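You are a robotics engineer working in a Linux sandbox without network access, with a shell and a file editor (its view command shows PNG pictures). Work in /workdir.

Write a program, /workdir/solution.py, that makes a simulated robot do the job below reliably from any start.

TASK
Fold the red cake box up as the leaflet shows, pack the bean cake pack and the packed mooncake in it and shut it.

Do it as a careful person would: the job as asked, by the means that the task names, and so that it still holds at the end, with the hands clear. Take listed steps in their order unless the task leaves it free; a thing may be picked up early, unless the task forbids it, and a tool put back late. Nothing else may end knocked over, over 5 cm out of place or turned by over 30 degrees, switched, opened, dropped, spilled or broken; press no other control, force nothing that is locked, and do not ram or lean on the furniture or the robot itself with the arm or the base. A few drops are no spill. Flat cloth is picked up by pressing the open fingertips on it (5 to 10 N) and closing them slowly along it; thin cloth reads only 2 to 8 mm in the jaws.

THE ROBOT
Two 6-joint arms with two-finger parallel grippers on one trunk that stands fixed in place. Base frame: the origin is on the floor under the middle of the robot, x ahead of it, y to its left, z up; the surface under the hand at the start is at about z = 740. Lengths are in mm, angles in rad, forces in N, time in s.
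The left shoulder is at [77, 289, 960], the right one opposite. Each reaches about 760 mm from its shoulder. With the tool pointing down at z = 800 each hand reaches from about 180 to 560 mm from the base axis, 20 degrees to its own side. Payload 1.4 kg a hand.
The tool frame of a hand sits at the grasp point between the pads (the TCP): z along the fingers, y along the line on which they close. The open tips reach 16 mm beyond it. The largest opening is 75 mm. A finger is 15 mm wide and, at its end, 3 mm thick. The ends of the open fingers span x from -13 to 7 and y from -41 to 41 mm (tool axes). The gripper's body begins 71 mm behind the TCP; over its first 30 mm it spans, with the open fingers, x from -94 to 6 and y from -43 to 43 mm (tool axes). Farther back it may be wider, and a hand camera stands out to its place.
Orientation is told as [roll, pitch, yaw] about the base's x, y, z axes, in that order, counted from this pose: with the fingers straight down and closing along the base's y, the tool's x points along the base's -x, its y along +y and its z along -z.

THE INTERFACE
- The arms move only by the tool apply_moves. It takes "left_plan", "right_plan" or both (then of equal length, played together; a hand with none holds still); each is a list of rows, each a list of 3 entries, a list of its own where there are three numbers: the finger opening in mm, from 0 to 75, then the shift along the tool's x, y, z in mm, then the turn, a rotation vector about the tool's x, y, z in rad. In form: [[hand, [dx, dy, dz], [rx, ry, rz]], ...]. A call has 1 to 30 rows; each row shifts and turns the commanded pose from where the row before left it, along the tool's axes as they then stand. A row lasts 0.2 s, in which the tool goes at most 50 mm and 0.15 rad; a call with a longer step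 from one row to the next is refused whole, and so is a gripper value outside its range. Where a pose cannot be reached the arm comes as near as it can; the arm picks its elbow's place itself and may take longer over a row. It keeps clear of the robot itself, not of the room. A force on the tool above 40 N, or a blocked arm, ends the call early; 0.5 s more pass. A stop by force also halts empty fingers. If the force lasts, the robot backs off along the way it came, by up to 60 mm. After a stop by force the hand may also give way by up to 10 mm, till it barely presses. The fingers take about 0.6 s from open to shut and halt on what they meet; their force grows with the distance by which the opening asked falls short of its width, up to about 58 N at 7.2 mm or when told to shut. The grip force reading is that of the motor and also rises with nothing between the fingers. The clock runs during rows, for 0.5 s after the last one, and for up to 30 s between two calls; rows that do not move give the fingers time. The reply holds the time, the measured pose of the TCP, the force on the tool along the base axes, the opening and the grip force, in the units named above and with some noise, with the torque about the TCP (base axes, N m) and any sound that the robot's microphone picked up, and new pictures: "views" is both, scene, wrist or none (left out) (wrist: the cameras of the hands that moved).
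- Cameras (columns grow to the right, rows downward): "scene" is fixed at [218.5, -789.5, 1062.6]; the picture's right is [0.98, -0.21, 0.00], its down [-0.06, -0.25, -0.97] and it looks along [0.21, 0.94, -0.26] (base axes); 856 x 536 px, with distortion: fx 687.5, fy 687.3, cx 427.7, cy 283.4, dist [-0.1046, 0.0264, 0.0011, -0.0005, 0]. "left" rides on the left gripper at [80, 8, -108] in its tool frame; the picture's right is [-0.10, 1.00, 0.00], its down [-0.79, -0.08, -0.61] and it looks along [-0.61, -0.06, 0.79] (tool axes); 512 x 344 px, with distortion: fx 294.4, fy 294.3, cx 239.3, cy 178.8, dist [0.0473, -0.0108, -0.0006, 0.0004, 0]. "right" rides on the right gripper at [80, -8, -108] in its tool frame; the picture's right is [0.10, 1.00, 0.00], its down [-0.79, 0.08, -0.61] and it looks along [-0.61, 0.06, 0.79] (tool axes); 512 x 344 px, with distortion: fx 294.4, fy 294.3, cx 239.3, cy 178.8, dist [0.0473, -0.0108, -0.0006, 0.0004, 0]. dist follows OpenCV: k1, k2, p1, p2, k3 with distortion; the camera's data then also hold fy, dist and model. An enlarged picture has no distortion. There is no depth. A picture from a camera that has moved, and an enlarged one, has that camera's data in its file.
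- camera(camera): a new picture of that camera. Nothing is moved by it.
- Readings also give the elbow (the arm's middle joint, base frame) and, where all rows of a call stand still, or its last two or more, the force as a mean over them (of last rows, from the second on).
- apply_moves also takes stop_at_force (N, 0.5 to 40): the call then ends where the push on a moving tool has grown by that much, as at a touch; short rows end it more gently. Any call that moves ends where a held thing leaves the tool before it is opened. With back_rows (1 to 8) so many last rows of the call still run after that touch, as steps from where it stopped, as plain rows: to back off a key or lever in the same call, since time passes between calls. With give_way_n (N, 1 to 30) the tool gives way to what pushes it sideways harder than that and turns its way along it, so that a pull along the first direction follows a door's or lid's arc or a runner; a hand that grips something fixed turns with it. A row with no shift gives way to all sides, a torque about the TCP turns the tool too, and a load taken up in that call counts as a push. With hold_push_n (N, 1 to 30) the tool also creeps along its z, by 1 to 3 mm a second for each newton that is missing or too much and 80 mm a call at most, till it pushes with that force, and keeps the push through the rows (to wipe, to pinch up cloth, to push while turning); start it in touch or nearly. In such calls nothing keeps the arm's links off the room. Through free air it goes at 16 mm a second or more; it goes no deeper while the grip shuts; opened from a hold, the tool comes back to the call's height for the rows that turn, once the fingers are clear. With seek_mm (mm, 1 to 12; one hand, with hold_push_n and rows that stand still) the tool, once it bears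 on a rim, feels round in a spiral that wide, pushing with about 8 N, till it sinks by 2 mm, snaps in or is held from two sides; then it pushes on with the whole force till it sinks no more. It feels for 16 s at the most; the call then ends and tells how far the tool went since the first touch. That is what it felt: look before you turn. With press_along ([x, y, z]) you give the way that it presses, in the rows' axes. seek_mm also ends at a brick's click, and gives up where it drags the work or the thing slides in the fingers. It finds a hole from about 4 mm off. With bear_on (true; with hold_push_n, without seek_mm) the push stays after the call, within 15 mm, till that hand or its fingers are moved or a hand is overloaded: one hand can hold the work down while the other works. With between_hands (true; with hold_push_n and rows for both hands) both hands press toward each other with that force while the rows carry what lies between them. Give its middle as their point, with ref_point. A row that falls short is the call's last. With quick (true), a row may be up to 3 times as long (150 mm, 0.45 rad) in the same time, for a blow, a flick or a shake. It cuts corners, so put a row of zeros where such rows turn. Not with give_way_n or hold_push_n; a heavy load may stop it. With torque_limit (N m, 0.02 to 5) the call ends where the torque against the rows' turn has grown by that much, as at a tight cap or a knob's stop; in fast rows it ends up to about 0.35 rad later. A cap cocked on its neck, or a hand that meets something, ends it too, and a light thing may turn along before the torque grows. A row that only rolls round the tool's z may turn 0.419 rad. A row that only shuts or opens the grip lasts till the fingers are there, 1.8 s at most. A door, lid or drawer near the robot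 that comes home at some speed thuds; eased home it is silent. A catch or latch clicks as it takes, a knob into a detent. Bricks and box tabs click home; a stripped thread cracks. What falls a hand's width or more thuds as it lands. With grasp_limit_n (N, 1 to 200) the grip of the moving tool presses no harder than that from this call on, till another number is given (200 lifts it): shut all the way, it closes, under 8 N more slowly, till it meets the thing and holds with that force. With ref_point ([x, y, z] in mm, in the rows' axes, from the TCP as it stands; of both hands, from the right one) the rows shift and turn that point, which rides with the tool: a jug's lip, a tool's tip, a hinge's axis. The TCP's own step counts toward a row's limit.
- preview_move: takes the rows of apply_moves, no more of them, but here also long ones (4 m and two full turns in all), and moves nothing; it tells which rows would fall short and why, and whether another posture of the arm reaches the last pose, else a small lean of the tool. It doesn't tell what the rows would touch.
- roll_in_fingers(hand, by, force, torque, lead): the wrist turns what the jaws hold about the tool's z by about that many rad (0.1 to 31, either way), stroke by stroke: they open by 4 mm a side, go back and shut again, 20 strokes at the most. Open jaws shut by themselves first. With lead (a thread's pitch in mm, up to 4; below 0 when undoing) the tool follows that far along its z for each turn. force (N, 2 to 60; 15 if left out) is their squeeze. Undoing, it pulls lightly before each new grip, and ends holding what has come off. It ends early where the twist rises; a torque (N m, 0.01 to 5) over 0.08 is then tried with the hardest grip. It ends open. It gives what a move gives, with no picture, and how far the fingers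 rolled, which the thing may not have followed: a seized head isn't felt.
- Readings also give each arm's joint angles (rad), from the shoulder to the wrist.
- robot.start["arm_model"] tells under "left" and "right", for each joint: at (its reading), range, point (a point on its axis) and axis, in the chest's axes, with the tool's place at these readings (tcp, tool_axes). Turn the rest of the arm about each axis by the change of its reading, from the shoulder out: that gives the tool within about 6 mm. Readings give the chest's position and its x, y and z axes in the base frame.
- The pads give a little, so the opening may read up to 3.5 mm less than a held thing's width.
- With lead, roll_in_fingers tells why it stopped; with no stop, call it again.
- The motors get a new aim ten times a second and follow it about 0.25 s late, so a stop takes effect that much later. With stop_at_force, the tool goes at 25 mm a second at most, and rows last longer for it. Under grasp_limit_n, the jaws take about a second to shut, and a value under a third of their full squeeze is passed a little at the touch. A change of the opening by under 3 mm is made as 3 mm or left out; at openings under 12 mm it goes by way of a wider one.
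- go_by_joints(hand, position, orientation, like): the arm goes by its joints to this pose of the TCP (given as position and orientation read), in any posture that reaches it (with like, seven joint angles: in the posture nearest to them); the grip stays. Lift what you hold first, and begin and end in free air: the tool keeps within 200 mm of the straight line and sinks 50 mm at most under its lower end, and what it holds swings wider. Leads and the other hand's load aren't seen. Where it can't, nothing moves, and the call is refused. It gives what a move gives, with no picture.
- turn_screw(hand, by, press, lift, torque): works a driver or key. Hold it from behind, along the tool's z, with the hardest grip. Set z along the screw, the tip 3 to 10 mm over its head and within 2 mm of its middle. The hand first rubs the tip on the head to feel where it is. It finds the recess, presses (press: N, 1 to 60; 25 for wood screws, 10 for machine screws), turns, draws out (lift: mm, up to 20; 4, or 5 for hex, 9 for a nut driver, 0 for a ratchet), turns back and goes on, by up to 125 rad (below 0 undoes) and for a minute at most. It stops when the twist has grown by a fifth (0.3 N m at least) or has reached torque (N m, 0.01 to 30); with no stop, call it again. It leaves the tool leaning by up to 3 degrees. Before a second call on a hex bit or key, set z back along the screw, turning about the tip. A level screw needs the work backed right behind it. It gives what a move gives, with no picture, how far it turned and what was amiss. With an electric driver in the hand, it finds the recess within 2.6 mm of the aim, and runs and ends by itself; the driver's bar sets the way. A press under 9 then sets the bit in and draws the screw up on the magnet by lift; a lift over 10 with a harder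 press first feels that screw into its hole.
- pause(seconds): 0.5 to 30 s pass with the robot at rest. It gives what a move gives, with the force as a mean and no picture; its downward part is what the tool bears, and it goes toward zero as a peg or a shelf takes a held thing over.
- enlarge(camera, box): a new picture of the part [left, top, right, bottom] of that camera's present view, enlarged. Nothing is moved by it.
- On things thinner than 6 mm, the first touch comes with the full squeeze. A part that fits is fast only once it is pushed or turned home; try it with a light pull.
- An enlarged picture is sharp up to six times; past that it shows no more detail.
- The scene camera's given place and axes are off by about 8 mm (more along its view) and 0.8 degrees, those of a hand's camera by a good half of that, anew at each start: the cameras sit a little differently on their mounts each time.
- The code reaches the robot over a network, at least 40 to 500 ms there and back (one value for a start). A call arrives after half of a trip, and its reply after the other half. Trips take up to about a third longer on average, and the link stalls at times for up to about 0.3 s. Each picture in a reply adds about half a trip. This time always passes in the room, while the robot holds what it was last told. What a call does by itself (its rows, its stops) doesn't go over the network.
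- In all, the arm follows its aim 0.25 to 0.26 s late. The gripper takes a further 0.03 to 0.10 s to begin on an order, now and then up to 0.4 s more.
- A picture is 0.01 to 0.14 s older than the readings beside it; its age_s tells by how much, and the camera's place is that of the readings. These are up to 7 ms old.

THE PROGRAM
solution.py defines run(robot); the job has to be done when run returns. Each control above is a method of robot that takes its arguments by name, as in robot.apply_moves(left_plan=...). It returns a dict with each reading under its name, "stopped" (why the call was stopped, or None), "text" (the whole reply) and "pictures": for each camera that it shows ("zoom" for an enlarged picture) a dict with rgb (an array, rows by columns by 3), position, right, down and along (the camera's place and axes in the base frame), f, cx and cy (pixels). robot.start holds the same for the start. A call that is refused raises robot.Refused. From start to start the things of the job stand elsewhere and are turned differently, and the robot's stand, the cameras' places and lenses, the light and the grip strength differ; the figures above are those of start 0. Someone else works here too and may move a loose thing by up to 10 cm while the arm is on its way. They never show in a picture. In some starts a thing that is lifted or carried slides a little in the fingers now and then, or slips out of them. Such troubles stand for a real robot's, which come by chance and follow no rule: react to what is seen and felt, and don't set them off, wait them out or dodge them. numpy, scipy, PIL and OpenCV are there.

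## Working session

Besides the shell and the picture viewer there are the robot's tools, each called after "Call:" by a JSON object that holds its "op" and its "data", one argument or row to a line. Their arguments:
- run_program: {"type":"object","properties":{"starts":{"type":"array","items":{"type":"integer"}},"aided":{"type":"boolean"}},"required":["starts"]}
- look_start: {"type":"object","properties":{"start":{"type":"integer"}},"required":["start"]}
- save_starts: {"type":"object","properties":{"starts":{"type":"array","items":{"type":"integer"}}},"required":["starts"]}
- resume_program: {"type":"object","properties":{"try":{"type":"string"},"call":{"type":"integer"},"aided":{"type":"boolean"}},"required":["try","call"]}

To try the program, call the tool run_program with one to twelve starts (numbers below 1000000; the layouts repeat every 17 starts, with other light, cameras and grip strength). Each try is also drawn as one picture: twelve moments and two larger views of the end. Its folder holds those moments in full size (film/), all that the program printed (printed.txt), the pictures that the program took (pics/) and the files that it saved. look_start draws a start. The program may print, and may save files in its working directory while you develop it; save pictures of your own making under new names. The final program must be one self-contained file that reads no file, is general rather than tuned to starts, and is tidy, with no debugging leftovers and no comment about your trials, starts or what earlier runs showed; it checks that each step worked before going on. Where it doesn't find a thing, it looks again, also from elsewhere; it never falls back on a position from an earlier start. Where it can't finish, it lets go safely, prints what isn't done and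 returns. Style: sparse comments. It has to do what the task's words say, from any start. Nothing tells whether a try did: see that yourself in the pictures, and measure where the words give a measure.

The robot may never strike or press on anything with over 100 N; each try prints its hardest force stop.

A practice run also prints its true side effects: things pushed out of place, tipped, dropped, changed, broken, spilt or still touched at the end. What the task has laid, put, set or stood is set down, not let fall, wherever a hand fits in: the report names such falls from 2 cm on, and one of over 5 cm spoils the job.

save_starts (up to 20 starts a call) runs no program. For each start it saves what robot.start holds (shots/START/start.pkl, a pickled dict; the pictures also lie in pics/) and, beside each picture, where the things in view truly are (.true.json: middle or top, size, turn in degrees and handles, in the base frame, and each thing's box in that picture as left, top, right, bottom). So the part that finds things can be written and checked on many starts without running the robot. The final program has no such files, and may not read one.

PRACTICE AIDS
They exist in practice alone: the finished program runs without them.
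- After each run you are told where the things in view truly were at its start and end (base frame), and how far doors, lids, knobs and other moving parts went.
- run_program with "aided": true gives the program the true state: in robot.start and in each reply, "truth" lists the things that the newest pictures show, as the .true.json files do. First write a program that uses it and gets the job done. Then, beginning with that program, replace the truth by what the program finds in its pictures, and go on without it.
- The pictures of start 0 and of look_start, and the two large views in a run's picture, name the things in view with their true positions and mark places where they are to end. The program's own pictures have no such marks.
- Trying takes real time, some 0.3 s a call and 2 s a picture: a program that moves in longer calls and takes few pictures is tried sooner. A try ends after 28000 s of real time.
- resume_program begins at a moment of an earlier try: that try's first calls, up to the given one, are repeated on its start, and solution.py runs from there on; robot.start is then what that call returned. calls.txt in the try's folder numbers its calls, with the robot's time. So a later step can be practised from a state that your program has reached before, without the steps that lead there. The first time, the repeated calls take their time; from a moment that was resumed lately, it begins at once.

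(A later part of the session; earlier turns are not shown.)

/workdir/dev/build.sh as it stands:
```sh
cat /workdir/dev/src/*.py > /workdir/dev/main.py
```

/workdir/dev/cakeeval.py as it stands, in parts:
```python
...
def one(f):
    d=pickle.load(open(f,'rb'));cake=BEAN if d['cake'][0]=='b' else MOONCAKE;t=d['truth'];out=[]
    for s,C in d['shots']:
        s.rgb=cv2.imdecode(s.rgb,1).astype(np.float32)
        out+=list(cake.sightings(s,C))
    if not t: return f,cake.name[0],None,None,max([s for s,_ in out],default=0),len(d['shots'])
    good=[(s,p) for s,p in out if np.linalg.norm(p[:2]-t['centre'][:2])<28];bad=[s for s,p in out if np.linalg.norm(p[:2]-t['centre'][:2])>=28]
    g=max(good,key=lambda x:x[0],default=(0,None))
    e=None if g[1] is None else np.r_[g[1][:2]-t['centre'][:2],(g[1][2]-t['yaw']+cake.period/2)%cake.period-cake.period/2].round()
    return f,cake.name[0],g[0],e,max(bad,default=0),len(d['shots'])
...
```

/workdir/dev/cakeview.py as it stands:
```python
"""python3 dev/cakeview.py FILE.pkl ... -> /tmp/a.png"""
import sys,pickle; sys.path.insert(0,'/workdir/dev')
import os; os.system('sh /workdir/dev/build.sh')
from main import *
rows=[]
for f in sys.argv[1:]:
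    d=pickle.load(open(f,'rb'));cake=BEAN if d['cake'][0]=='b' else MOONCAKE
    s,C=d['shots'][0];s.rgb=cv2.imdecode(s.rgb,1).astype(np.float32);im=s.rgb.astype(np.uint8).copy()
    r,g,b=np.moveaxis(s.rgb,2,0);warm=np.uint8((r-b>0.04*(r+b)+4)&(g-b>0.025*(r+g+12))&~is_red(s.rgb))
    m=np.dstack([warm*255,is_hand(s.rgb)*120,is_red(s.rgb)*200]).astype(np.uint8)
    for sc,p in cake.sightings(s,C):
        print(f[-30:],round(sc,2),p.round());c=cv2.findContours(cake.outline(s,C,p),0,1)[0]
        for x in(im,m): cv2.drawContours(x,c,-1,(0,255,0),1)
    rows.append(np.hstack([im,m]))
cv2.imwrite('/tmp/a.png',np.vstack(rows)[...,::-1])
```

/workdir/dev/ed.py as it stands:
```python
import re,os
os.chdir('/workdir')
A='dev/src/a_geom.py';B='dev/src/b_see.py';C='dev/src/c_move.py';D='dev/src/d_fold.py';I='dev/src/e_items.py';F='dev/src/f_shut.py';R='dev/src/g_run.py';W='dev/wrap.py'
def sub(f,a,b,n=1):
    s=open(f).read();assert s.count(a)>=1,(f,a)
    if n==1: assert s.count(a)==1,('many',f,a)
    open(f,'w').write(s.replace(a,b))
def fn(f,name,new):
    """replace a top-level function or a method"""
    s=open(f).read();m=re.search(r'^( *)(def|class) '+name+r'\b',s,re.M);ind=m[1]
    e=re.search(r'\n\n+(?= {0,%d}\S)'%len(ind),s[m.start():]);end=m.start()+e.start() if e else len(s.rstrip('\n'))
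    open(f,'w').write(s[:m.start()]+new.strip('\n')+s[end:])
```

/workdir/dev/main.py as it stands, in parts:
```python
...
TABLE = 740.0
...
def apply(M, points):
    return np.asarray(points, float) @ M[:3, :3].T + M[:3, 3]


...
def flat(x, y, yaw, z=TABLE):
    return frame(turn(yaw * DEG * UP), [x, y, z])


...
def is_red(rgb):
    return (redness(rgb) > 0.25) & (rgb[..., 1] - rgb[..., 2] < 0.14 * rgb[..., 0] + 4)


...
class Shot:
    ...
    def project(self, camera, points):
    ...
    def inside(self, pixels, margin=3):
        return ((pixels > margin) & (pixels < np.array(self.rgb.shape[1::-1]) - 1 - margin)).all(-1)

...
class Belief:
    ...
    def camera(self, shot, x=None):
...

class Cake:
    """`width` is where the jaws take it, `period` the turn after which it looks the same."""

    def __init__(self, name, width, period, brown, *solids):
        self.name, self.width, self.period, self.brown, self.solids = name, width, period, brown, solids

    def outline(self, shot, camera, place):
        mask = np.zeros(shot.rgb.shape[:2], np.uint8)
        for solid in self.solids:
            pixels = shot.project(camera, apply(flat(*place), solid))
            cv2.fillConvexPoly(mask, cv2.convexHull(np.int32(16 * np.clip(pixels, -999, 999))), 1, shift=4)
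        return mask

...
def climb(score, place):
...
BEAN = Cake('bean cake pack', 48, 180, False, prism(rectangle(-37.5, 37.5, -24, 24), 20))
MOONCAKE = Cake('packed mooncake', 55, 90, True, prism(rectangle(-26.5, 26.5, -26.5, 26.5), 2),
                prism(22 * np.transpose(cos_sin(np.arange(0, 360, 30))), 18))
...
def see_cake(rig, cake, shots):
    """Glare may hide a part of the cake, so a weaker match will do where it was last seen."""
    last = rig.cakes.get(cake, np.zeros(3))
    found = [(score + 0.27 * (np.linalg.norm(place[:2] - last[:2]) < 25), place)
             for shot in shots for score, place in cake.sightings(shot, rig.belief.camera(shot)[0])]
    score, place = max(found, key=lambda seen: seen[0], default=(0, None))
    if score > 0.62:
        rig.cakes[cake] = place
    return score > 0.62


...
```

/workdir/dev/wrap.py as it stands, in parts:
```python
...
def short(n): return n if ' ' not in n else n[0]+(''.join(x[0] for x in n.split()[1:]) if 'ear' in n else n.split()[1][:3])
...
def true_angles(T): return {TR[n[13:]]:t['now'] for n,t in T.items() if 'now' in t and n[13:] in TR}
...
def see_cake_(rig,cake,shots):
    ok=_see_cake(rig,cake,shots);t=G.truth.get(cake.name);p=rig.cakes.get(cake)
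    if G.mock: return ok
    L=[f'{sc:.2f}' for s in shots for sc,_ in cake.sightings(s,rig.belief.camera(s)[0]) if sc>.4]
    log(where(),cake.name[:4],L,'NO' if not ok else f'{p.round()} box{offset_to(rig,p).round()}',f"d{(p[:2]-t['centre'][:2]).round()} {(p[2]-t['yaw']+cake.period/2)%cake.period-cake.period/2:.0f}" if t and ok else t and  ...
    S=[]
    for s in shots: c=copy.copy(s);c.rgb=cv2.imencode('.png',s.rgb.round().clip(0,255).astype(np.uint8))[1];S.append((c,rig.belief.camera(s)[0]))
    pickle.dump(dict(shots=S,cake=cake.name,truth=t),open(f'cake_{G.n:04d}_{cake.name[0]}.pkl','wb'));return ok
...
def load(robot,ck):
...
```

View /tmp/a.png

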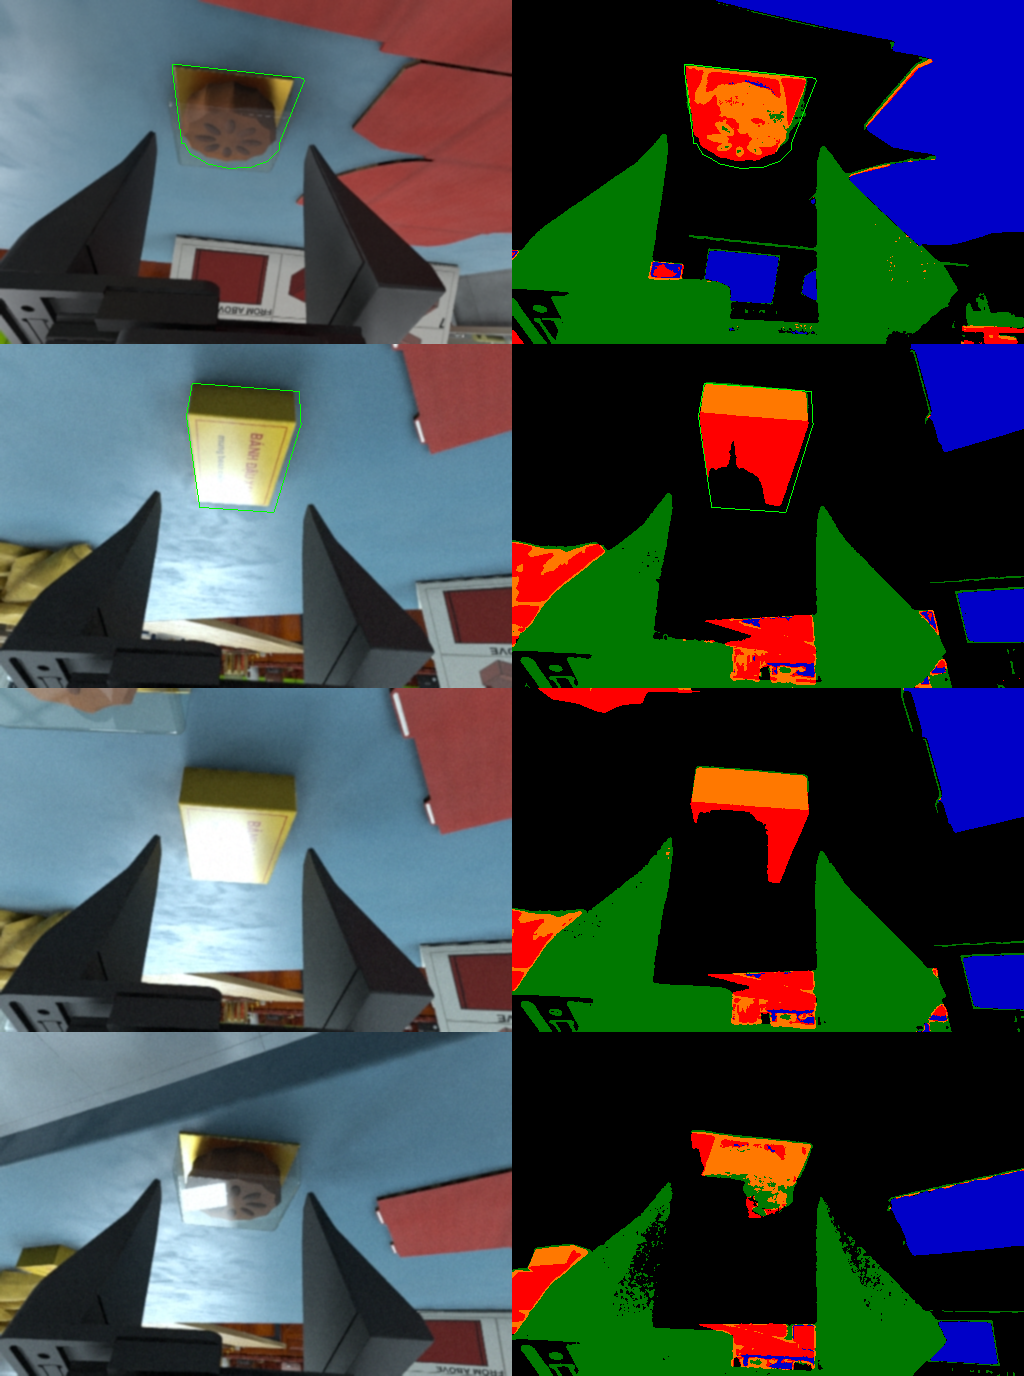

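```bash
cd /workdir; cat > /tmp/e.py <<'E'
exec(open('/workdir/dev/ed.py').read())
fn(I,'sightings','''
    def sightings(self, shot, camera, last):
        """Scores and places at which the cake's outline fits a patch of its colour. Glare and the fingers count as unknown."""
        r, g, b = np.moveaxis(shot.rgb, 2, 0)
        red, brown = is_red(shot.rgb), r - g > 0.42 * (r - b)
        warm = patches((r - b > 0.04 * (r + b) + 4) & (g - b > 0.025 * (r + g + 12)) & ~red)
        own = patches(warm & (brown == self.brown))
        vote = np.float32(np.select([own, warm, red | (b - r > 0.08 * (r + b) + 4)], [1, 0.7, -1], 0))

        def cover(place):
            mask = self.outline(shot, camera, place)
            return cv2.mean(vote, mask)[0] * cv2.countNonZero(mask)

        seeds = [] if last is None else [last[:2]]
        for stats, centre in list(zip(*cv2.connectedComponentsWithStats(np.uint8(own))[2:]))[1:]:
            ray = camera[:3, :3] @ [*(centre - shot.centre) / shot.focal, 1]
            seed = (camera[:3, 3] + ray * (TABLE + 10 - camera[2, 3]) / min(ray[2], -0.01))[:2]
            area = self.outline(shot, camera, [*seed, 0]).sum()
            if ray[2] < -0.3 and area > 300 and 0.4 < stats[cv2.CC_STAT_AREA] / area < 2.6:
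                seeds.append(seed)
        for seed in seeds:
            place = max((climb(cover, np.r_[seed, yaw]) for yaw in range(0, self.period, 45)), key=cover)
            mask = self.outline(shot, camera, place)
            ring = cv2.dilate(mask, np.ones((13, 13))) > cv2.dilate(mask, np.ones((5, 5)))
            whole, within = shot.inside(shot.project(camera, apply(flat(*place), self.solids[0])), 0).all(), warm & (mask > 0)
            if whole and within.sum() > 100 and ((r - b) / (r + b + 12))[within].mean() > 0.1 and (brown[within].mean() > 0.33) == self.brown:
                yield vote[mask > 0].mean() - own[ring].mean(), place
''')
sub(I,'''class Cake:''','''def patches(mask):
    opened = cv2.morphologyEx(np.uint8(mask), cv2.MORPH_OPEN, np.ones((3, 3)))
    return cv2.morphologyEx(opened, cv2.MORPH_CLOSE, np.ones((7, 7))) > 0


class Cake:''')
sub(I,'''    last = rig.cakes.get(cake, np.zeros(3))
    found = [(score + 0.27 * (np.linalg.norm(place[:2] - last[:2]) < 25), place)
             for shot in shots for score, place in cake.sightings(shot, rig.belief.camera(shot)[0])]''','''    last = rig.cakes.get(cake)
    found = [(score + 0.27 * (last is not None and np.linalg.norm(place[:2] - last[:2]) < 25), place)
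             for shot in shots for score, place in cake.sightings(shot, rig.belief.camera(shot)[0], last)]''')
sub(W,"cake.sightings(s,rig.belief.camera(s)[0]) if","cake.sightings(s,rig.belief.camera(s)[0],p) if")
sub('dev/cakeview.py',"cake.sightings(s,C)","cake.sightings(s,C,d['truth'] and np.array(d['truth']['centre']))")
sub('dev/cakeeval.py',"cake.sightings(s,C)","cake.sightings(s,C,t and len(d['shots'])==1 and not os.environ.get('NOSEED') and np.array(t['centre'])+[5,5,0] if t and len(d['shots'])==1 and not os.environ.get('NOSEED') else None)")
E
python3 /tmp/e.py;  python3 dev/cakeeval.py /tmp/new.pkl /tmp/old.pkl; NOSEED=1 python3 dev/cakeeval.py /tmp/new2.pkl /tmp/new.pkl
```

```text
b 100 [0.84 0.9  0.95 0.97] maxbad 0.7899795917982466
p 92 [0.   0.68 0.84 0.89] maxbad 0.6679151654243469
090_start8/cake_0009_p.pkl 0.9 [-6.  5. -1.] 0 | old (np.float64(1.0), array([-6.,  6., -1.]), 0)
092_start15/cake_0331_p.pkl 0.7 [-10.  -8.  -1.] 0 | old (np.float64(0.59), array([-11.,  -8.,   0.]), 0)
092_start15/cake_0348_p.pkl 0.68 [-11.  -9.  -1.] 0 | old (np.float64(0.58), array([-11.,  -9.,  -1.]), 0)
092_start15/cake_0365_p.pkl 0.69 [-10.  -9.  -1.] 0 | old (np.float64(0.59), array([-11.,  -8.,  -1.]), 0)
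092_start15/cake_0382_p.pkl 0.68 [-11. -10.  -1.] 0 | old (np.float64(0.56), array([-11., -10.,  -1.]), 0)
092_start15/cake_0399_p.pkl 0.68 [-12. -10.  -1.] 0 | old (np.float64(0.56), array([-12.,  -9.,  -1.]), 0)
093_start13/cake_0009_b.pkl 0.97 [-2.  8.  2.] 0.72 | old (np.float64(0.97), array([-5.,  7.,  2.]), np.float64(0.64))
093_start13/cake_0017_b.pkl 0.7 [1. 8. 1.] 0 | old (0, None, 0)
093_start13/cake_0036_b.pkl 0.75 [ 0. 13.  2.] 0 | old (np.float64(0.56), array([ 0., 14.,  2.]), 0)
093_start13/cake_0048_b.pkl 0.98 [3. 9. 2.] 0.59 | old (np.float64(0.98), array([3., 9., 2.]), np.float64(0.57))
093_start13/cake_0057_p.pkl 0.63 [ 1. 15.  3.] 0 | old (np.float64(0.49), array([ 1., 15.,  3.]), 0)
093_start14/cake_0009_b.pkl 0.99 [-6.  6.  1.] 0.62 | old (np.float64(0.98), array([-6.,  6.,  1.]), np.float64(0.62))
093_start14/cake_0015_b.pkl 0.85 [-6.  8.  0.] 0 | old (np.float64(0.75), array([-6.,  9.,  0.]), 0)
093_start2/cake_0009_p.pkl 0.86 [3. 5. 0.] 0.46 | old (np.float64(0.9), array([ 1.,  4., -3.]), np.float64(0.33))
093_start8/cake_0009_p.pkl 0.9 [-6.  6. -1.] 0 | old (np.float64(1.0), array([-6.,  6.,  0.]), 0)
093_start8/cake_0038_p.pkl 0.88 [-20.   7.   0.] 0.33 | old (np.float64(0.94), array([-21.,   7.,   0.]), 0)
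098_start19/cake_0031_b.pkl 0.97 [2. 7. 0.] 0.43 | old (np.float64(0.96), array([1., 7., 0.]), np.float64(0.48))
098_start19/cake_0347_b.pkl 0.98 [9. 2. 0.] 0.39 | old (np.float64(0.98), array([9., 2., 0.]), 0)
098_start22/cake_0011_b.pkl 0.92 [ 5. -4.  0.] 0.57 | old (np.float64(0.91), array([ 4., -2., -1.]), np.float64(0.58))
098_start22/cake_0345_p.pkl 0.64 [9. 1. 2.] 0 | old (0, None, 0)
098_start22/cake_0347_p.pkl 0.62 [18.  0.  4.] 0 | old (0, None, 0)
098_start25/cake_0046_p.pkl 0 None 0.67 | old (0, None, np.float64(0.7))
098_start28/cake_0011_b.pkl 0.92 [-5.  3.  0.] 0.79 | old (np.float64(0.92), array([-5.,  3.,  0.]), np.float64(0.77))
098_start28/cake_0011_p.pkl 0.92 [-6.  1. -1.] 0.39 | old (np.float64(0.98), array([-5.,  2.,  1.]), 0)
098_start28/cake_0363_p.pkl 0.57 [ 6. 16. 22.] 0.28 | old (0, None, 0)
098_start28/cake_0365_p.pkl 0.51 [ 5. 15. 14.] 0 | old (0, None, 0)
098_start30/cake_0011_b.pkl 0.95 [-7.  9.  1.] 0.53 | old (np.float64(0.94), array([-7., 11.,  1.]), np.float64(0.54))
098_start30/cake_0017_b.pkl 0.71 [-6. 14.  2.] 0 | old (np.float64(0.56), array([-6., 15.,  1.]), 0)
098_start30/cake_0020_b.pkl 0.67 [-8. 14.  2.] 0 | old (np.float64(0.49), array([-7., 16.,  3.]), 0)
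098_start30/cake_0022_b.pkl 0.44 [-6. 16.  2.] 0 | old (0, None, 0)
098_start30/cake_0039_b.pkl 0.76 [-5. 18.  2.] 0 | old (np.float64(0.61), array([-5., 19.,  2.]), 0)
098_start30/cake_0041_b.pkl 0.55 [-4. 19.  2.] 0 | old (0, None, 0)
098_start30/cake_0053_b.pkl 0.96 [ 3. 13.  2.] 0.59 | old (np.float64(0.95), array([ 2., 13.,  1.]), np.float64(0.59))
098_start30/cake_0060_p.pkl 0.65 [-2. 17.  3.] 0 | old (np.float64(0.55), array([-2., 17.,  3.]), 0)
098_start30/cake_0063_p.pkl 0.63 [-4. 16.  2.] 0 | old (np.float64(0.51), array([-4., 16.,  3.]), 0)
098_start30/cake_0065_p.pkl 0.54 [-6. 17.  1.] 0 | old (0, None, 0)
098_start30/cake_0082_p.pkl 0.63 [-1. 17.  2.] 0 | old (np.float64(0.51), array([-2., 17.,  3.]), 0)
098_start30/cake_0084_p.pkl 0.55 [-4. 18.  2.] 0 | old (0, None, 0)
098_start31/cake_0011_b.pkl 1.0 [-9.  5.  1.] 0.42 | old (np.float64(1.0), array([-9.,  5.,  1.]), np.float64(0.26))
098_start31/cake_0011_p.pkl 0.9 [-12.   4.   1.] 0.59 | old (np.float64(0.97), array([-11.,   5.,   1.]), 0)
b 100 [0.83 0.9  0.95 0.97] maxbad 0.7899795917982466
p 92 [0.   0.68 0.83 0.89] maxbad 0.6679151654243469
093_start13/cake_0009_b.pkl 0.97 [-2.  8.  2.] 0.72 | old (np.float64(0.97), array([-2.,  8.,  2.]), np.float64(0.72))
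093_start13/cake_0048_b.pkl 0.98 [3. 9. 2.] 0.59 | old (np.float64(0.98), array([3., 9., 2.]), np.float64(0.59))
093_start14/cake_0009_b.pkl 0.99 [-6.  6.  1.] 0.62 | old (np.float64(0.99), array([-6.,  6.,  1.]), np.float64(0.62))
093_start2/cake_0009_p.pkl 0.86 [3. 5. 0.] 0.46 | old (np.float64(0.86), array([3., 5., 0.]), np.float64(0.46))
093_start8/cake_0038_p.pkl 0.88 [-20.   7.  -1.] 0.33 | old (np.float64(0.88), array([-20.,   7.,   0.]), np.float64(0.33))
098_start19/cake_0031_b.pkl 0.97 [1. 7. 0.] 0.43 | old (np.float64(0.97), array([2., 7., 0.]), np.float64(0.43))
098_start19/cake_0347_b.pkl 0.98 [9. 2. 0.] 0.39 | old (np.float64(0.98), array([9., 2., 0.]), np.float64(0.39))
098_start22/cake_0011_b.pkl 0.92 [ 5. -4.  0.] 0.57 | old (np.float64(0.92), array([ 5., -4.,  0.]), np.float64(0.57))
098_start25/cake_0046_p.pkl 0 None 0.67 | old (0, None, np.float64(0.67))
098_start28/cake_0011_b.pkl 0.92 [-5.  3.  0.] 0.79 | old (np.float64(0.92), array([-5.,  3.,  0.]), np.float64(0.79))
098_start28/cake_0011_p.pkl 0.92 [-6.  1. -1.] 0.39 | old (np.float64(0.92), array([-6.,  1., -1.]), np.float64(0.39))
098_start28/cake_0363_p.pkl 0.55 [ 6. 12.  9.] 0.28 | old (np.float64(0.57), array([ 6., 16., 22.]), np.float64(0.28))
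098_start30/cake_0011_b.pkl 0.95 [-7.  9.  1.] 0.53 | old (np.float64(0.95), array([-7.,  9.,  1.]), np.float64(0.53))
098_start30/cake_0022_b.pkl 0 None 0 | old (np.float64(0.44), array([-6., 16.,  2.]), 0)
098_start30/cake_0041_b.pkl 0 None 0 | old (np.float64(0.55), array([-4., 19.,  2.]), 0)
098_start30/cake_0053_b.pkl 0.96 [ 3. 13.  2.] 0.59 | old (np.float64(0.96), array([ 3., 13.,  2.]), np.float64(0.59))
098_start30/cake_0065_p.pkl 0 None 0 | old (np.float64(0.54), array([-6., 17.,  1.]), 0)
098_start30/cake_0084_p.pkl 0 None 0 | old (np.float64(0.55), array([-4., 18.,  2.]), 0)
098_start31/cake_0011_b.pkl 1.0 [-9.  5.  1.] 0.42 | old (np.float64(1.0), array([-9.,  5.,  1.]), np.float64(0.42))
098_start31/cake_0011_p.pkl 0.9 [-12.   4.   1.] 0.59 | old (np.float64(0.9), array([-12.,   4.,   1.]), np.float64(0.59))
098_start31/cake_0019_b.pkl 0.83 [-10.   2.   1.] 0 | old (np.float64(0.96), array([-7.,  6.,  1.]), 0)
```

```bash
cd /workdir; cat > /tmp/v.py <<'E'
import sys,pickle; sys.path.insert(0,'/workdir/dev')
from main import *
rows=[]
for f in ['098_start28/cake_0011_b','093_start13/cake_0009_b','093_start14/cake_0009_b','098_start30/cake_0053_b','098_start31/cake_0011_p','093_start13/cake_0048_b']:
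    d=pickle.load(open('runs/'+f+'.pkl','rb'));cake=BEAN if d['cake'][0]=='b' else MOONCAKE
    for s,C in d['shots']:
        s.rgb=cv2.imdecode(s.rgb,1).astype(np.float32);im=s.rgb.astype(np.uint8).copy()
        for sc,p in cake.sightings(s,C,None):
            if sc>.55 and np.linalg.norm(p[:2]-d['truth']['centre'][:2])>28:
                print(f,round(sc,2),p.round());c=cv2.findContours(cake.outline(s,C,p),0,1)[0];cv2.drawContours(im,c,-1,(0,255,0),1);rows.append(im)
rows=rows[:6];rows+=[rows[0]*0]*(len(rows)%2)
cv2.imwrite('/tmp/a.png',np.vstack([np.hstack(rows[k:k+2]) for k in range(0,len(rows),2)])[...,::-1])
E
python3 /tmp/v.py
```

```text
098_start28/cake_0011_b 0.6 [214. 546.  -1.]
098_start28/cake_0011_b 0.6 [214. 546. 179.]
098_start28/cake_0011_b 0.79 [685. 954.   7.]
093_start13/cake_0009_b 0.63 [ 525. -438.  125.]
093_start13/cake_0009_b 0.7 [251. 600.   3.]
093_start13/cake_0009_b 0.72 [255. 603. 172.]
093_start14/cake_0009_b 0.62 [ 417. -357.  166.]
098_start30/cake_0053_b 0.59 [ 561. -307.   78.]
098_start31/cake_0011_p 0.57 [677. 327. -23.]
098_start31/cake_0011_p 0.56 [421. 483.  22.]
098_start31/cake_0011_p 0.59 [671. 335.  46.]
093_start13/cake_0048_b 0.59 [ 561. -308.   77.]
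```

View /tmp/a.png

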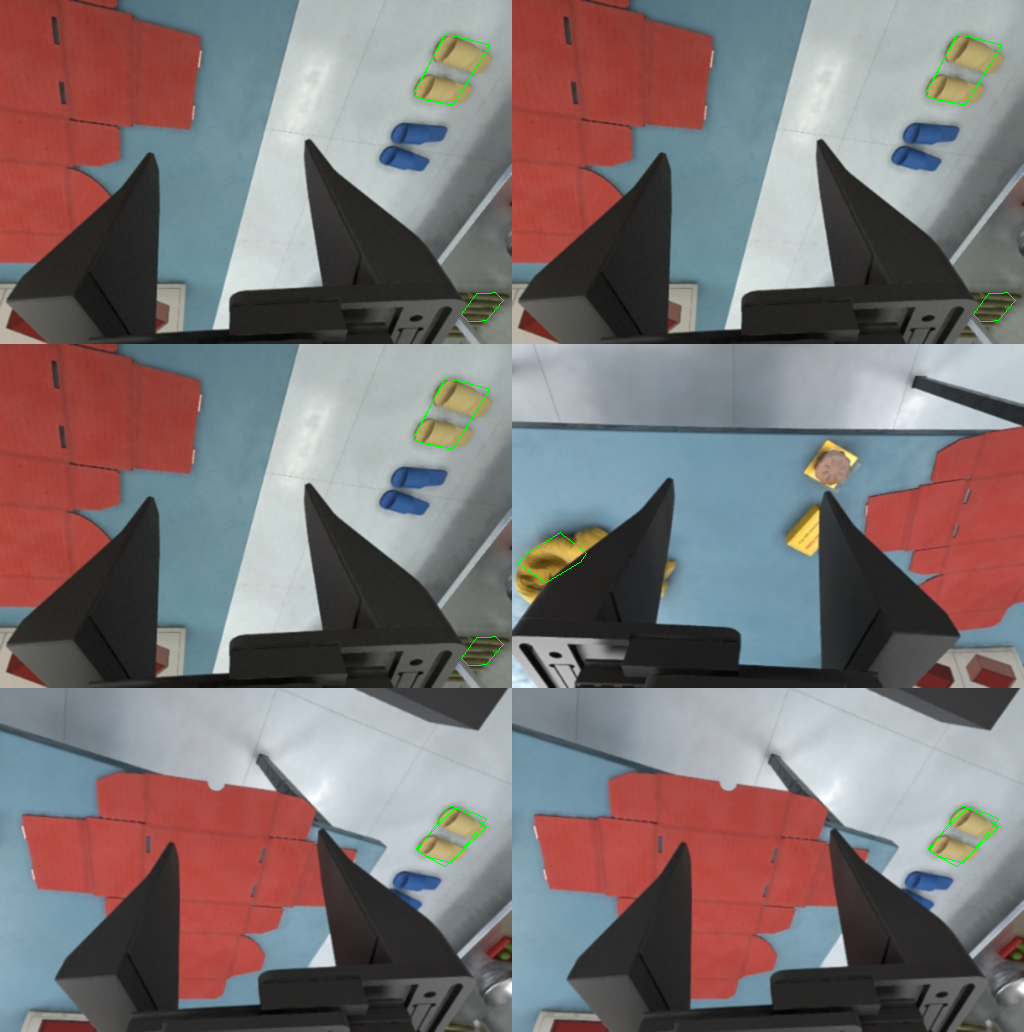

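```bash
cd /workdir; cat > /tmp/e.py <<'E'
exec(open('/workdir/dev/ed.py').read())
sub(I,"if ray[2] < -0.3 and area > 300 and","if ray[2] < -0.3 and (seed < [700, 300]).all() and area > 300 and")
sub(I,"score + 0.27 *","score + 0.33 *")
sub(I,"score > 0.62","score > 0.7",2)
E
python3 /tmp/e.py; cat dev/side.sh dev/lg.sh; grep -n " w " runs/105_start31/log.txt | cut -c1-250; for r in 098_start31 099_start31; do sh dev/side.sh $r 14; done
```

```text
# sh dev/side.sh RUN_startN : wall angles up to the first lock
grep -E 'raise_back|fold_ear|nudge|bend_outer|roll_side' /workdir/runs/$1/log.txt | grep -v '??\|held thing' | sed 's/>look//; s/tuck:[^ ]* //; s/ l\(fe\|be\|win\|out\|top\|inn\):[^ ]*//g; s/ front:\(89\|90\|91\)//; s/ lr .*\] / /; s/(the readings.*//; s/ [0-9]*s$//' | cut -c1-140 | head -${2:-8}
# compact log of a run: sh dev/lg.sh RUN[_startN] [width]
cat /workdir/runs/$1*/log.txt | grep -v 'calibrate>glance' | sed 's/ [lr][fb]e:\(89\|90\)[^ ]*//g; s/ [lr]\(out\|top\|inn\):\(87\|89\|90\|92\)[^ ]*//g; s/ \(front\|back\):\(89\|90\)?\? / /g;s/ \(front\|back\):\(89\|90\)?\? / /g; s/set_aside>//; s/handy>//; s/>look//; s/prepare>//; s/ 0s$//' | cut -c1-${2:-200}
1:278    w set_walls>tilt_front front:87 lfe:-32 back:88 lbe:-19 lwin:23 rinn:70 red [421, 109, 742]y-91t0 bean[392, -254, 750]y-1t0 pack[499, -272, 751]y-91t0
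3:282    w lock_side>catch_side>bend_top rtop:36 front:87 lfe:-32 rout:49 rinn:70 back:88 lbe:-19 lwin:23 red [421, 109, 741]y-91t0 bean[392, -254, 750]y-1t0
4:283    w lock_side>catch_side>bend_top rtop:36 front:86 rinn:70 lfe:-32 back:88 lbe:-19 red [421, 110, 742]y-91t0 bean[392, -254, 750]y-1t0
5:284    w lock_side>catch_side>bend_top rtop:36 front:87 rinn:70 lfe:-32 back:88 red [421, 110, 742]y-91t0 bean[392, -254, 750]y-1t0 pack[499, -272, 751]y-91t0
6:285    w lock_side>catch_side>bend_top rtop:36 front:87 rinn:70 lfe:-32 back:88 red [421, 110, 742]y-91t0 bean[392, -254, 750]y-1t0 pack[499, -272, 751]y-91t0
7:286    w lock_side>catch_side>bend_top rtop:36 front:86 rinn:70 lfe:-32 back:88 red [421, 110, 742]y-91t0 bean[392, -254, 750]y-1t0 pack[499, -272, 751]y-91t0
8:287    w lock_side>catch_side>bend_top rtop:36 rinn:70 front:86 lfe:-32 back:88 red [421, 110, 742]y-91t0 bean[392, -254, 750]y-1t0 pack[499, -272, 751]y-91t0
9:288    w lock_side>catch_side>bend_top rtop:55 rinn:70 front:86 lfe:-32 back:88 red [421, 110, 742]y-91t0 bean[392, -254, 750]y-1t0 pack[499, -272, 751]y-91t0
10:289    w lock_side>catch_side>bend_top rtop:67 front:86 rinn:69 lfe:-32 back:88 red [421, 110, 741]y-91t0 bean[392, -254, 750]y-1t0 pack[499, -272, 751]y-91t0
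11:290    w lock_side>catch_side>bend_top front:86 lfe:-32 rtop:37 rinn:69 rout:52 back:88 lbe:-19 lwin:23 red [421, 110, 742]y-91t0 bean[392, -254, 750]y-1t0 pack[499, -272, 751]y-91t0
12:291    w lock_side>catch_side rtop:37 front:86 rinn:69 lfe:-32 rout:52 back:88 lbe:-19 lwin:23 red [421, 110, 741]y-91t0 bean[392, -254, 750]y-1t0
13:292    w lock_side>catch_side rtop:37 rinn:69 front:86 lfe:-32 back:88 lbe:-19 red [421, 110, 741]y-91t0 bean[392, -254, 750]y-1t0
14:293    w lock_side rinn:110 rtop:57 front:86 lfe:-32 back:88 lbe:-19 lwin:23 red [421, 110, 741]y-91t0 bean[392, -254, 750]y-1t0
15:294    w lock_side rinn:120 rtop:59 front:86 lfe:-32 back:88 lbe:-19 lwin:23 red [421, 109, 742]y-91t0 bean[392, -254, 750]y-1t0
16:295    w lock_side rinn:121 rtop:58 front:86 lfe:-32 back:88 lbe:-19 lwin:23 red [421, 110, 742]y-91t0 bean[392, -254, 750]y-1t0
17:296    w lock_side>grip rinn:120 rtop:59 front:86 lfe:-32 back:88 lbe:-19 lwin:23 red [421, 110, 742]y-91t0 bean[392, -254, 750]y-1t0
18:297    w lock_side rinn:113 front:86 rtop:67 lfe:-32 back:88 lbe:-19 lwin:23 red [421, 110, 741]y-91t0 bean[392, -254, 750]y-1t0
19:298    w lock_side rinn:113 front:86 rtop:67 lfe:-32 back:88 lbe:-19 lwin:23 red [421, 110, 742]y-91t0 bean[392, -254, 750]y-1t0
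20:299    w lock_side>grip rinn:100 front:86 rtop:52 lfe:-32 back:88 lbe:-19 lwin:23 red [421, 110, 742]y-91t0 bean[392, -254, 750]y-1t0
21:300    w lock_side rinn:72 front:86 lfe:-32 rtop:38 rout:52 back:88 lbe:-19 red [421, 109, 742]y-91t0 bean[392, -254, 750]y-1t0
201 raise_back front:80? back:88? rfe:-33 rbe:-22
218 fold_ear back:72 lid:-3 rfe:-33 rbe:95~2(90)
225 fold_ear front:92 back:72 lid:-3 rfe:100~5(94) rbe:95(90)
228 fold_ear front:92 back:72 lid:-3 rfe:98(94) rbe:95(90)
246 bend_outer front:92 back:73 lid:-3? rfe:97~3(94) rbe:93(90) rout:44 rinn:27~3(24)
252 nudge_back front:92 back:89 rfe:97~3(94) rbe:93(90) rout:44? rinn:27~3(24)
271 roll_side front:92 back:88 lid:-3 rfe:97~3(90) rbe:93(90) rout:49? rtop:51~11? rinn:57~11(70)
275    !! roll_side None stopped in row 3 (right hand): the force on the tool passed its limit at 54 N 
313 roll_side back:87(81) lid:-12(-2) rfe:97~3 rbe:93 rout:33 rtop:48~8? rinn:63~8?
334 roll_side back:87(84) lid:-8(-3) rfe:97~3 rbe:93(84) rout:20 rtop:39~10? rinn:36~10(60)
247    w nudge_back lid:-4 rfe:94 rinn:24 back:75 rtop:4 red [420, 109, 742]y-91t0 bean[392, -254, 750]y-1t0
248    w nudge_back rwin:11 front:92 rinn:24 rtop:4 lid:4 rout:43 back:92 rfe:94 red [420, 109, 742]y-91t1 bean[392, -254, 750]y-1t0
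249    w nudge_back rinn:24 back:90 rfe:94 rtop:4 red [420, 109, 742]y-91t0 bean[392, -254, 750]y-1t0
252 nudge_back front:92 back:88 rfe:97~3(94) rbe:93(90) rout:44 rinn:27~3(24)
253    w roll_side front:92 rtop:4 rinn:24 back:90 rfe:94 rout:43 red [420, 109, 742]y-91t0 bean[392, -254, 750]y-1t0
254    w roll_side rinn:24 rtop:4 front:92 rout:44 rfe:94 back:90 red [420, 109, 742]y-91t0 bean[392, -254, 750]y-1t0
255    w roll_side rinn:24 rtop:4 front:92 rout:55 rfe:94 back:90 red [420, 109, 742]y-91t0 bean[392, -254, 750]y-1t0
256    w roll_side rtop:4 front:92 rinn:24 rout:68 rfe:94 back:90 red [420, 109, 742]y-91t0 bean[392, -254, 750]y-1t0
257    w roll_side rtop:5 front:92 rinn:24 rout:82 rfe:94 back:90 red [420, 109, 742]y-91t0 bean[392, -254, 750]y-1t0
258    w roll_side rtop:12 front:92 rfe:94 rinn:35 back:90 red [420, 109, 742]y-91t0 bean[392, -254, 750]y-1t0
260 roll_side>glance front:92 back:87 rfe:90(94) rbe:90 rout:90 rtop:14~5 rinn:34~5
261    w roll_side rtop:63 rfe:94 rinn:47 back:90 red [420, 109, 741]y-91t0 bean[392, -254, 750]y-1t0
262    w roll_side rfe:94 rtop:66 rinn:82 back:90 red [420, 109, 741]y-91t0 bean[392, -254, 750]y-1t0
263    w roll_side rinn:100 rtop:68 back:90 red [420, 109, 741]y-91t0 bean[392, -254, 750]y-1t0
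```

```bash
cd /workdir; cat dev/mv.py; python3 dev/mv.py 099_start31 256 266 r; for r in 097_start14 096_start14 095_start14; do echo $r; grep " w roll_side" runs/$r/log.txt | sed 's/ red.*//; s/ l[a-z]*:[-0-9]*//g' | head -14; grep roll_side runs/$r/moves.txt | head -8 | cut -c1-150; done
```

```text
"""python3 dev/mv.py RUN FROM TO [hand] : compact moves"""
import sys,re,glob
a,b=map(int,sys.argv[2:4]);h=sys.argv[4] if len(sys.argv)>4 else 'lr'
for l in open(glob.glob(f'/workdir/runs/{sys.argv[1]}*/moves.txt')[0]):
    n,w=l.split()[:2]
    if a<=int(n)<=b:
        o=[]
        for m in re.finditer(r'([lr])\[(.*?)\] w\[(.*?)\] F\[(.*?)\] o(\S+)',l):
            p,q,F=[[float(x) for x in m[k].split()] for k in(2,3,4)];j=lambda v:','.join(f'{x:.0f}' for x in v)
            if m[1] in h: o.append(f'{m[1]} {j(q)} d {j(x-y for x,y in zip(p,q))} F {j(F)} o{float(m[5]):.0f}')
        if o: print(n,w.split('>')[-1],' | '.join(o))
256 roll_side r -22,-143,69 d 0,6,1 F 0,1,2 o52
257 roll_side r -22,-120,76 d -2,4,1 F 2,2,-1 o52
258 roll_side r -22,-97,75 d -3,-3,-5 F 3,4,-2 o52
261 roll_side r -22,-89,64 d -2,-5,-6 F -0,3,-7 o52
262 roll_side r -22,-90,54 d -6,-1,-13 F 1,-1,-4 o52
263 roll_side r -22,-94,46 d -8,-4,-14 F 2,-3,-4 o47
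264 roll_side r -22,-77,32 d -5,-12,-8 F 2,3,-1 o47
265 roll_side r -22,-86,23 d -1,0,2 F -1,-4,2 o15
266 roll_side r -22,-85,24 d 2,1,1 F -3,-2,-1 o8
097_start14
247    w roll_side>swing_side_up rinn:22 rtop:6 rout:40 rbe:83
248    w roll_side>swing_side_up rtop:6 rinn:22 rout:80 back:85
249    w roll_side rtop:79 rinn:40 back:85
250    w roll_side rtop:97 rinn:47 back:86
251    w roll_side rtop:98 rinn:64 back:86
252    w roll_side rinn:63 rtop:98 back:86
253    w roll_side rinn:107 rtop:70 back:86
254    w roll_side rinn:107 rtop:70 back:86
255    w roll_side rinn:119 rtop:61 back:86
256    w roll_side>grip rinn:119 rtop:61 back:86
257    w roll_side rinn:99 rtop:81
258    w roll_side rinn:99 rtop:81
259    w roll_side>grip rinn:99 rtop:81
260    w roll_side rtop:81 rinn:99
247 roll_side>swing_side_up r[ -27. -247.   15.] w[ -22. -245.   15.] F[-0.1 -1.1 -1.2] o0.0
248 roll_side>swing_side_up r[ -26. -119.   77.] w[ -22. -120.   76.] F[ 1.1  2.4 -0.3] o51.8 l[-60.  35.  39.] w[-60.  35.  39.] F[  0.4  -1.1 -10.1]
249 roll_side r[-28. -93.  54.] w[-22. -89.  64.] F[ 0.7  1.1 -5.5] o52.0 l[-59.  35.  39.] w[-60.  35.  39.] F[ -0.2  -1.6 -13. ] o2.0
250 roll_side r[-31. -93.  43.] w[-22. -90.  54.] F[-0.3  0.  -5.1] o52.0 l[-59.  36.  39.] w[-60.  35.  39.] F[ -0.1  -1.8 -10.6] o2.0
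251 roll_side r[-33. -97.  33.] w[-22. -94.  46.] F[ 1.1 -2.2 -5.1] o49.5 l[-59.  37.  39.] w[-60.  35.  39.] F[  0.5   1.  -11.2] o2.0
252 roll_side r[-30. -86.  27.] w[-22. -77.  32.] F[ 2.4  2.3 -2.2] o46.5 l[-59.  37.  39.] w[-60.  35.  39.] F[ -0.4   0.9 -10.8] o2.0
254 roll_side r[-21. -84.  30.] w[-22. -86.  23.] F[-1.8 -4.6  1.3] o15.8 l[-59.  36.  39.] w[-60.  35.  39.] F[ -1.1   1.3 -10.6] o2.0
255 roll_side r[-23. -84.  29.] w[-22. -85.  24.] F[-0.8 -2.7 -1.7] o8.2
096_start14
234    w roll_side rinn:21 rtop:4
235    w roll_side rtop:10 rinn:30 rout:63 rbe:84 back:82
236    w roll_side rtop:62 rinn:48 back:82
237    w roll_side rtop:67 back:83
238    w roll_side rinn:100 rtop:70 back:83
239    w roll_side rinn:98 rtop:68 back:83
240    w roll_side rinn:112 rtop:67 back:83
241    w roll_side rinn:121 rtop:59 back:83
242    w roll_side>grip rinn:120 rtop:60 back:83
243    w roll_side rinn:112 rtop:68 back:83
244    w roll_side rinn:112 rtop:68 back:83
245    w roll_side>grip rinn:111 rtop:61 back:83
246    w roll_side rinn:70 rtop:38 rout:51 rbe:81 back:83
247    w roll_side rinn:76 rtop:40 rout:50 rbe:81 back:83
234 roll_side r[ -28. -247.   15.] w[ -22. -245.   15.] F[ 1.7 -0.6 -1.7] o0.0
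235 roll_side r[ -25. -141.   68.] w[ -22. -143.   69.] F[0.1 1.6 1. ] o52.5 l[-60.  35.  38.] w[-60.  35.  39.] F[  0.6  -1.7 -10.4] o2.0
236 roll_side r[-27. -90.  56.] w[-22. -89.  64.] F[ 0.8  3.6 -7.3] o52.5 l[-60.  35.  39.] w[-60.  35.  39.] F[  0.4  -1.2 -10.6] o2.0
237 roll_side r[-32. -94.  35.] w[-22. -90.  54.] F[ 0.6  0.2 -3. ] o52.8 l[-60.  36.  38.] w[-60.  35.  39.] F[ -0.1   1.2 -11.6] o2.0
238 roll_side r[-32. -99.  32.] w[-22. -94.  46.] F[-0.2 -2.7 -4.8] o47.5 l[-59.  37.  38.] w[-60.  35.  39.] F[-0.7  1.1 -9.7] o2.0
239 roll_side r[-32. -91.  22.] w[-22. -77.  32.] F[ 2.7  2.9 -0.5] o47.2 l[-59.  37.  39.] w[-60.  35.  39.] F[ -0.9   1.3 -10.1] o2.0
240 roll_side r[-27. -85.  24.] w[-22. -86.  23.] F[ 0.3 -2.   1.9] o15.0 l[-59.  36.  39.] w[-60.  35.  39.] F[  0.7   1.1 -12. ] o2.0
241 roll_side r[-25. -84.  24.] w[-22. -85.  24.] F[-2. -3. -1.] o8.2
095_start14
```

```bash
cd /workdir; cat > /tmp/t.py <<'E'
import sys,pickle,glob; sys.path.insert(0,'/workdir/dev')
import wrap
from wrap import *
for r in sys.argv[1:]:
    print(r)
    fs=sorted(glob.glob(f'runs/{r}/see_*.pkl'));D=[pickle.load(open(f,'rb')) for f in fs]
    for k,d in enumerate(D):
        if k+1<len(D) and 'roll_side' in D[k+1]['where'] or 'roll_side' in d['where'] or 'lock_side' in d['where']:
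            A=true_angles(d['truth']);print('  ',d['n'],d['where'][:22],*[f'{short(n)}:{a:.1f}' for n,a in A.items() if n in('front','back','right front ear','right back ear','right top','left top')])
E
python3 /tmp/t.py 092_start15 093_start8 093_start14 094_start14 095_start14 096_start14 097_start14 098_start19 098_start22 098_start28 098_start25 098_start30 098_start31 2>&1 | cut -c1-150
```

```text
092_start15
   198 fold_up>nudge_back>loo front:90.0 ltop:0.7 back:90.1 rfe:89.0 rbe:85.4
   218 fold_up>roll_side>look front:89.7 ltop:0.7 back:88.1 rfe:89.6 rtop:94.8
   262 fold_up>carry_box>look rfe:89.6 front:90.1 rtop:93.7 rbe:89.5 back:88.7
   282 fold_up>roll_side>look rfe:89.5 front:89.3 rtop:93.6 rbe:89.5 back:89.4 ltop:90.6
093_start8
   284 nudge_back>look front:91.1 ltop:0.1 back:89.0 rfe:83.8 rbe:82.1
   304 roll_side>look front:91.0 ltop:0.1 back:88.0 rfe:89.6 rtop:91.7 rbe:89.5
   348 carry_box>look front:90.2 rtop:91.6 rbe:89.5 back:88.6
   368 roll_side>look front:89.7 rtop:91.6 rbe:89.5 back:89.4 ltop:93.2
093_start14
   233 nudge_back>look front:90.5 back:88.7 ltop:0.2 rfe:89.2 rbe:78.6
   252 roll_side>look front:90.2 back:87.3 ltop:0.2 rfe:89.2 rbe:84.8
094_start14
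095_start14
096_start14
   252 roll_side>look front:90.2 back:87.8 ltop:0.2 rfe:89.2 rbe:85.2
097_start14
   246 nudge_back>look front:90.4 back:88.0 ltop:0.2 rfe:89.2 rbe:83.5
   267 roll_side>look front:90.0 back:88.0 ltop:0.2 rfe:89.5 rtop:93.0 rbe:89.5
098_start19
   245 nudge_back>look front:88.8 ltop:0.2 back:88.0 rfe:93.3 rbe:90.0
   266 roll_side>look front:88.6 ltop:0.2 back:88.0 rfe:89.5 rtop:90.3
   313 bend_side>look rfe:89.5 front:90.1 rtop:90.2 rbe:89.5 back:88.1
   334 roll_side>look rfe:89.5 front:90.0 rtop:90.2 rbe:89.5 back:89.3 ltop:93.1
098_start22
   203 nudge_back>look front:90.7 ltop:0.1 back:88.6 rfe:93.3 rbe:89.7
   222 roll_side>look front:90.5 ltop:0.1 back:88.3 rfe:89.6 rtop:93.1
   264 bend_side>look rfe:89.6 front:90.1 rtop:93.0 rbe:89.5 back:88.4
   285 roll_side>look rfe:89.5 front:89.8 rtop:93.0 rbe:89.5 back:89.4 ltop:93.7
098_start28
   217 nudge_back>look front:91.0 ltop:0.1 back:86.2 rfe:93.3 rbe:88.9
   238 roll_side>look front:90.8 ltop:0.1 back:88.0 rfe:89.6 rtop:92.8
   281 bend_side>look rfe:89.5 front:89.4 rtop:92.7 rbe:89.5 back:88.5
   302 roll_side>look rfe:89.5 front:89.5 rtop:92.7 rbe:89.5 back:89.4 ltop:93.7
098_start25
   241 nudge_back>look front:91.2 back:91.0 ltop:0.0 rfe:94.9 rbe:90.7
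   262 roll_side>look front:90.9 ltop:0.0 back:84.0 rfe:89.6 rbe:89.0
   291 hold_box>look front:89.8 ltop:0.0 back:87.5 rfe:95.1 rbe:92.6
   309 roll_side>look front:89.9 ltop:0.0 rfe:102.7 back:76.8 rbe:99.4
   315 nudge_back>look front:90.0 ltop:0.0 back:91.8 rfe:99.6 rbe:99.8
   334 roll_side>look front:90.1 ltop:0.0 back:85.5 rfe:3.0 rbe:93.6
098_start30
098_start31
   252 nudge_back>look front:91.5 back:89.5 ltop:0.7 rfe:94.1 rbe:90.5
   271 roll_side>look front:91.3 back:88.4 ltop:0.7 rfe:89.7 rbe:90.5
   294 hold_box>look front:89.8 back:88.1 ltop:0.6 rfe:89.7 rbe:89.3
   313 roll_side>look front:89.8 rfe:94.7 ltop:0.6 back:81.0 rbe:91.3
   334 roll_side>look front:90.2 rfe:94.7 ltop:0.6 back:84.1 rbe:84.2
```

```bash
cd /workdir; grep -E "^2(5[6-9]|6[0-9]) " runs/099_start31/log.txt | sed 's/ red.*//' | cut -c1-170; ls runs/099_start31/pics | head -50 | tr '\n' ' '; python3 - <<'E'
import json,glob
f=sorted(glob.glob('/workdir/runs/099_start31/pics/*.json'));print(len(f))
E
sed -n 1,3p runs/099_start31/calls.txt | cut -c1-200
```

```text
256    w roll_side rtop:4 front:92 rinn:24 lfe:-33 rout:68 rfe:94 back:90 lbe:-19 lwin:23
257    w roll_side rtop:5 front:92 rinn:24 lfe:-33 rout:82 rfe:94 back:90 lbe:-19 lwin:23
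258    w roll_side rtop:12 front:92 rfe:94 rinn:35 lfe:-33 back:90 lbe:-19 lwin:23
260 roll_side>glance lr  160/256 [408 119   0] d[-12  10   1] front:92 back:87 tuck:4~3? lfe:-32 lbe:-22(-19) lwin:24 rfe:90(94) rbe:90 rout:90 rtop:14~5 rinn:34~5 1s
261    w roll_side rtop:63 rfe:94 front:91 rinn:47 lfe:-33 back:90 lbe:-19 lwin:23
262    w roll_side rfe:94 rtop:66 rinn:82 front:91 lfe:-33 back:90 lbe:-19 lwin:23
263    w roll_side rinn:100 rtop:68 front:91 lfe:-33 back:90 lbe:-19 lwin:23
264    w roll_side rinn:98 rtop:65 front:91 lfe:-33 back:89 lbe:-19 lwin:23
265    w roll_side rinn:114 rtop:64 front:91 lfe:-33 back:89 lbe:-19 lwin:23
266    w roll_side rinn:121 rtop:59 front:91 lfe:-33 back:89 lbe:-19 lwin:23
267    w roll_side>grip rinn:120 rtop:59 front:91 lfe:-33 back:89 lbe:-19 lwin:23
268    w roll_side rinn:115 front:91 rtop:65 lfe:-33 back:89 lbe:-19 lwin:23
269    w roll_side rinn:115 front:91 rtop:65 lfe:-33 back:89 lbe:-19 lwin:23
289_right.json 289_right.png 290_scene.json 290_scene.png 291_scene.json 291_scene.png 292_scene.json 292_scene.png 294_left.json 294_left.png 295_right.json 295_right.png 296_scene.json 296_scene.png 297_scene.json 297_scene.png 298_scene.json 298_scene.png 299_scene.json 299_scene.png 300_scene.json 300_scene.png 301_scene.json 301_scene.png 302_left.json 302_left.png 303_right.json 303_right.png 304_scene.json 304_scene.png 305_scene.json 305_scene.png 306_scene.json 306_scene.png 307_scene.json 307_scene.png 308_scene.json 308_scene.png 309_scene.json 309_scene.png 310_scene.json 310_scene.png 311_scene.json 311_scene.png 312_scene.json 312_scene.png 313_scene.json 313_scene.png 314_scene.json 314_scene.png 30
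1 3.5 s apply_moves
2 4.4 s go_by_joints
3 5.2 s go_by_joints
```

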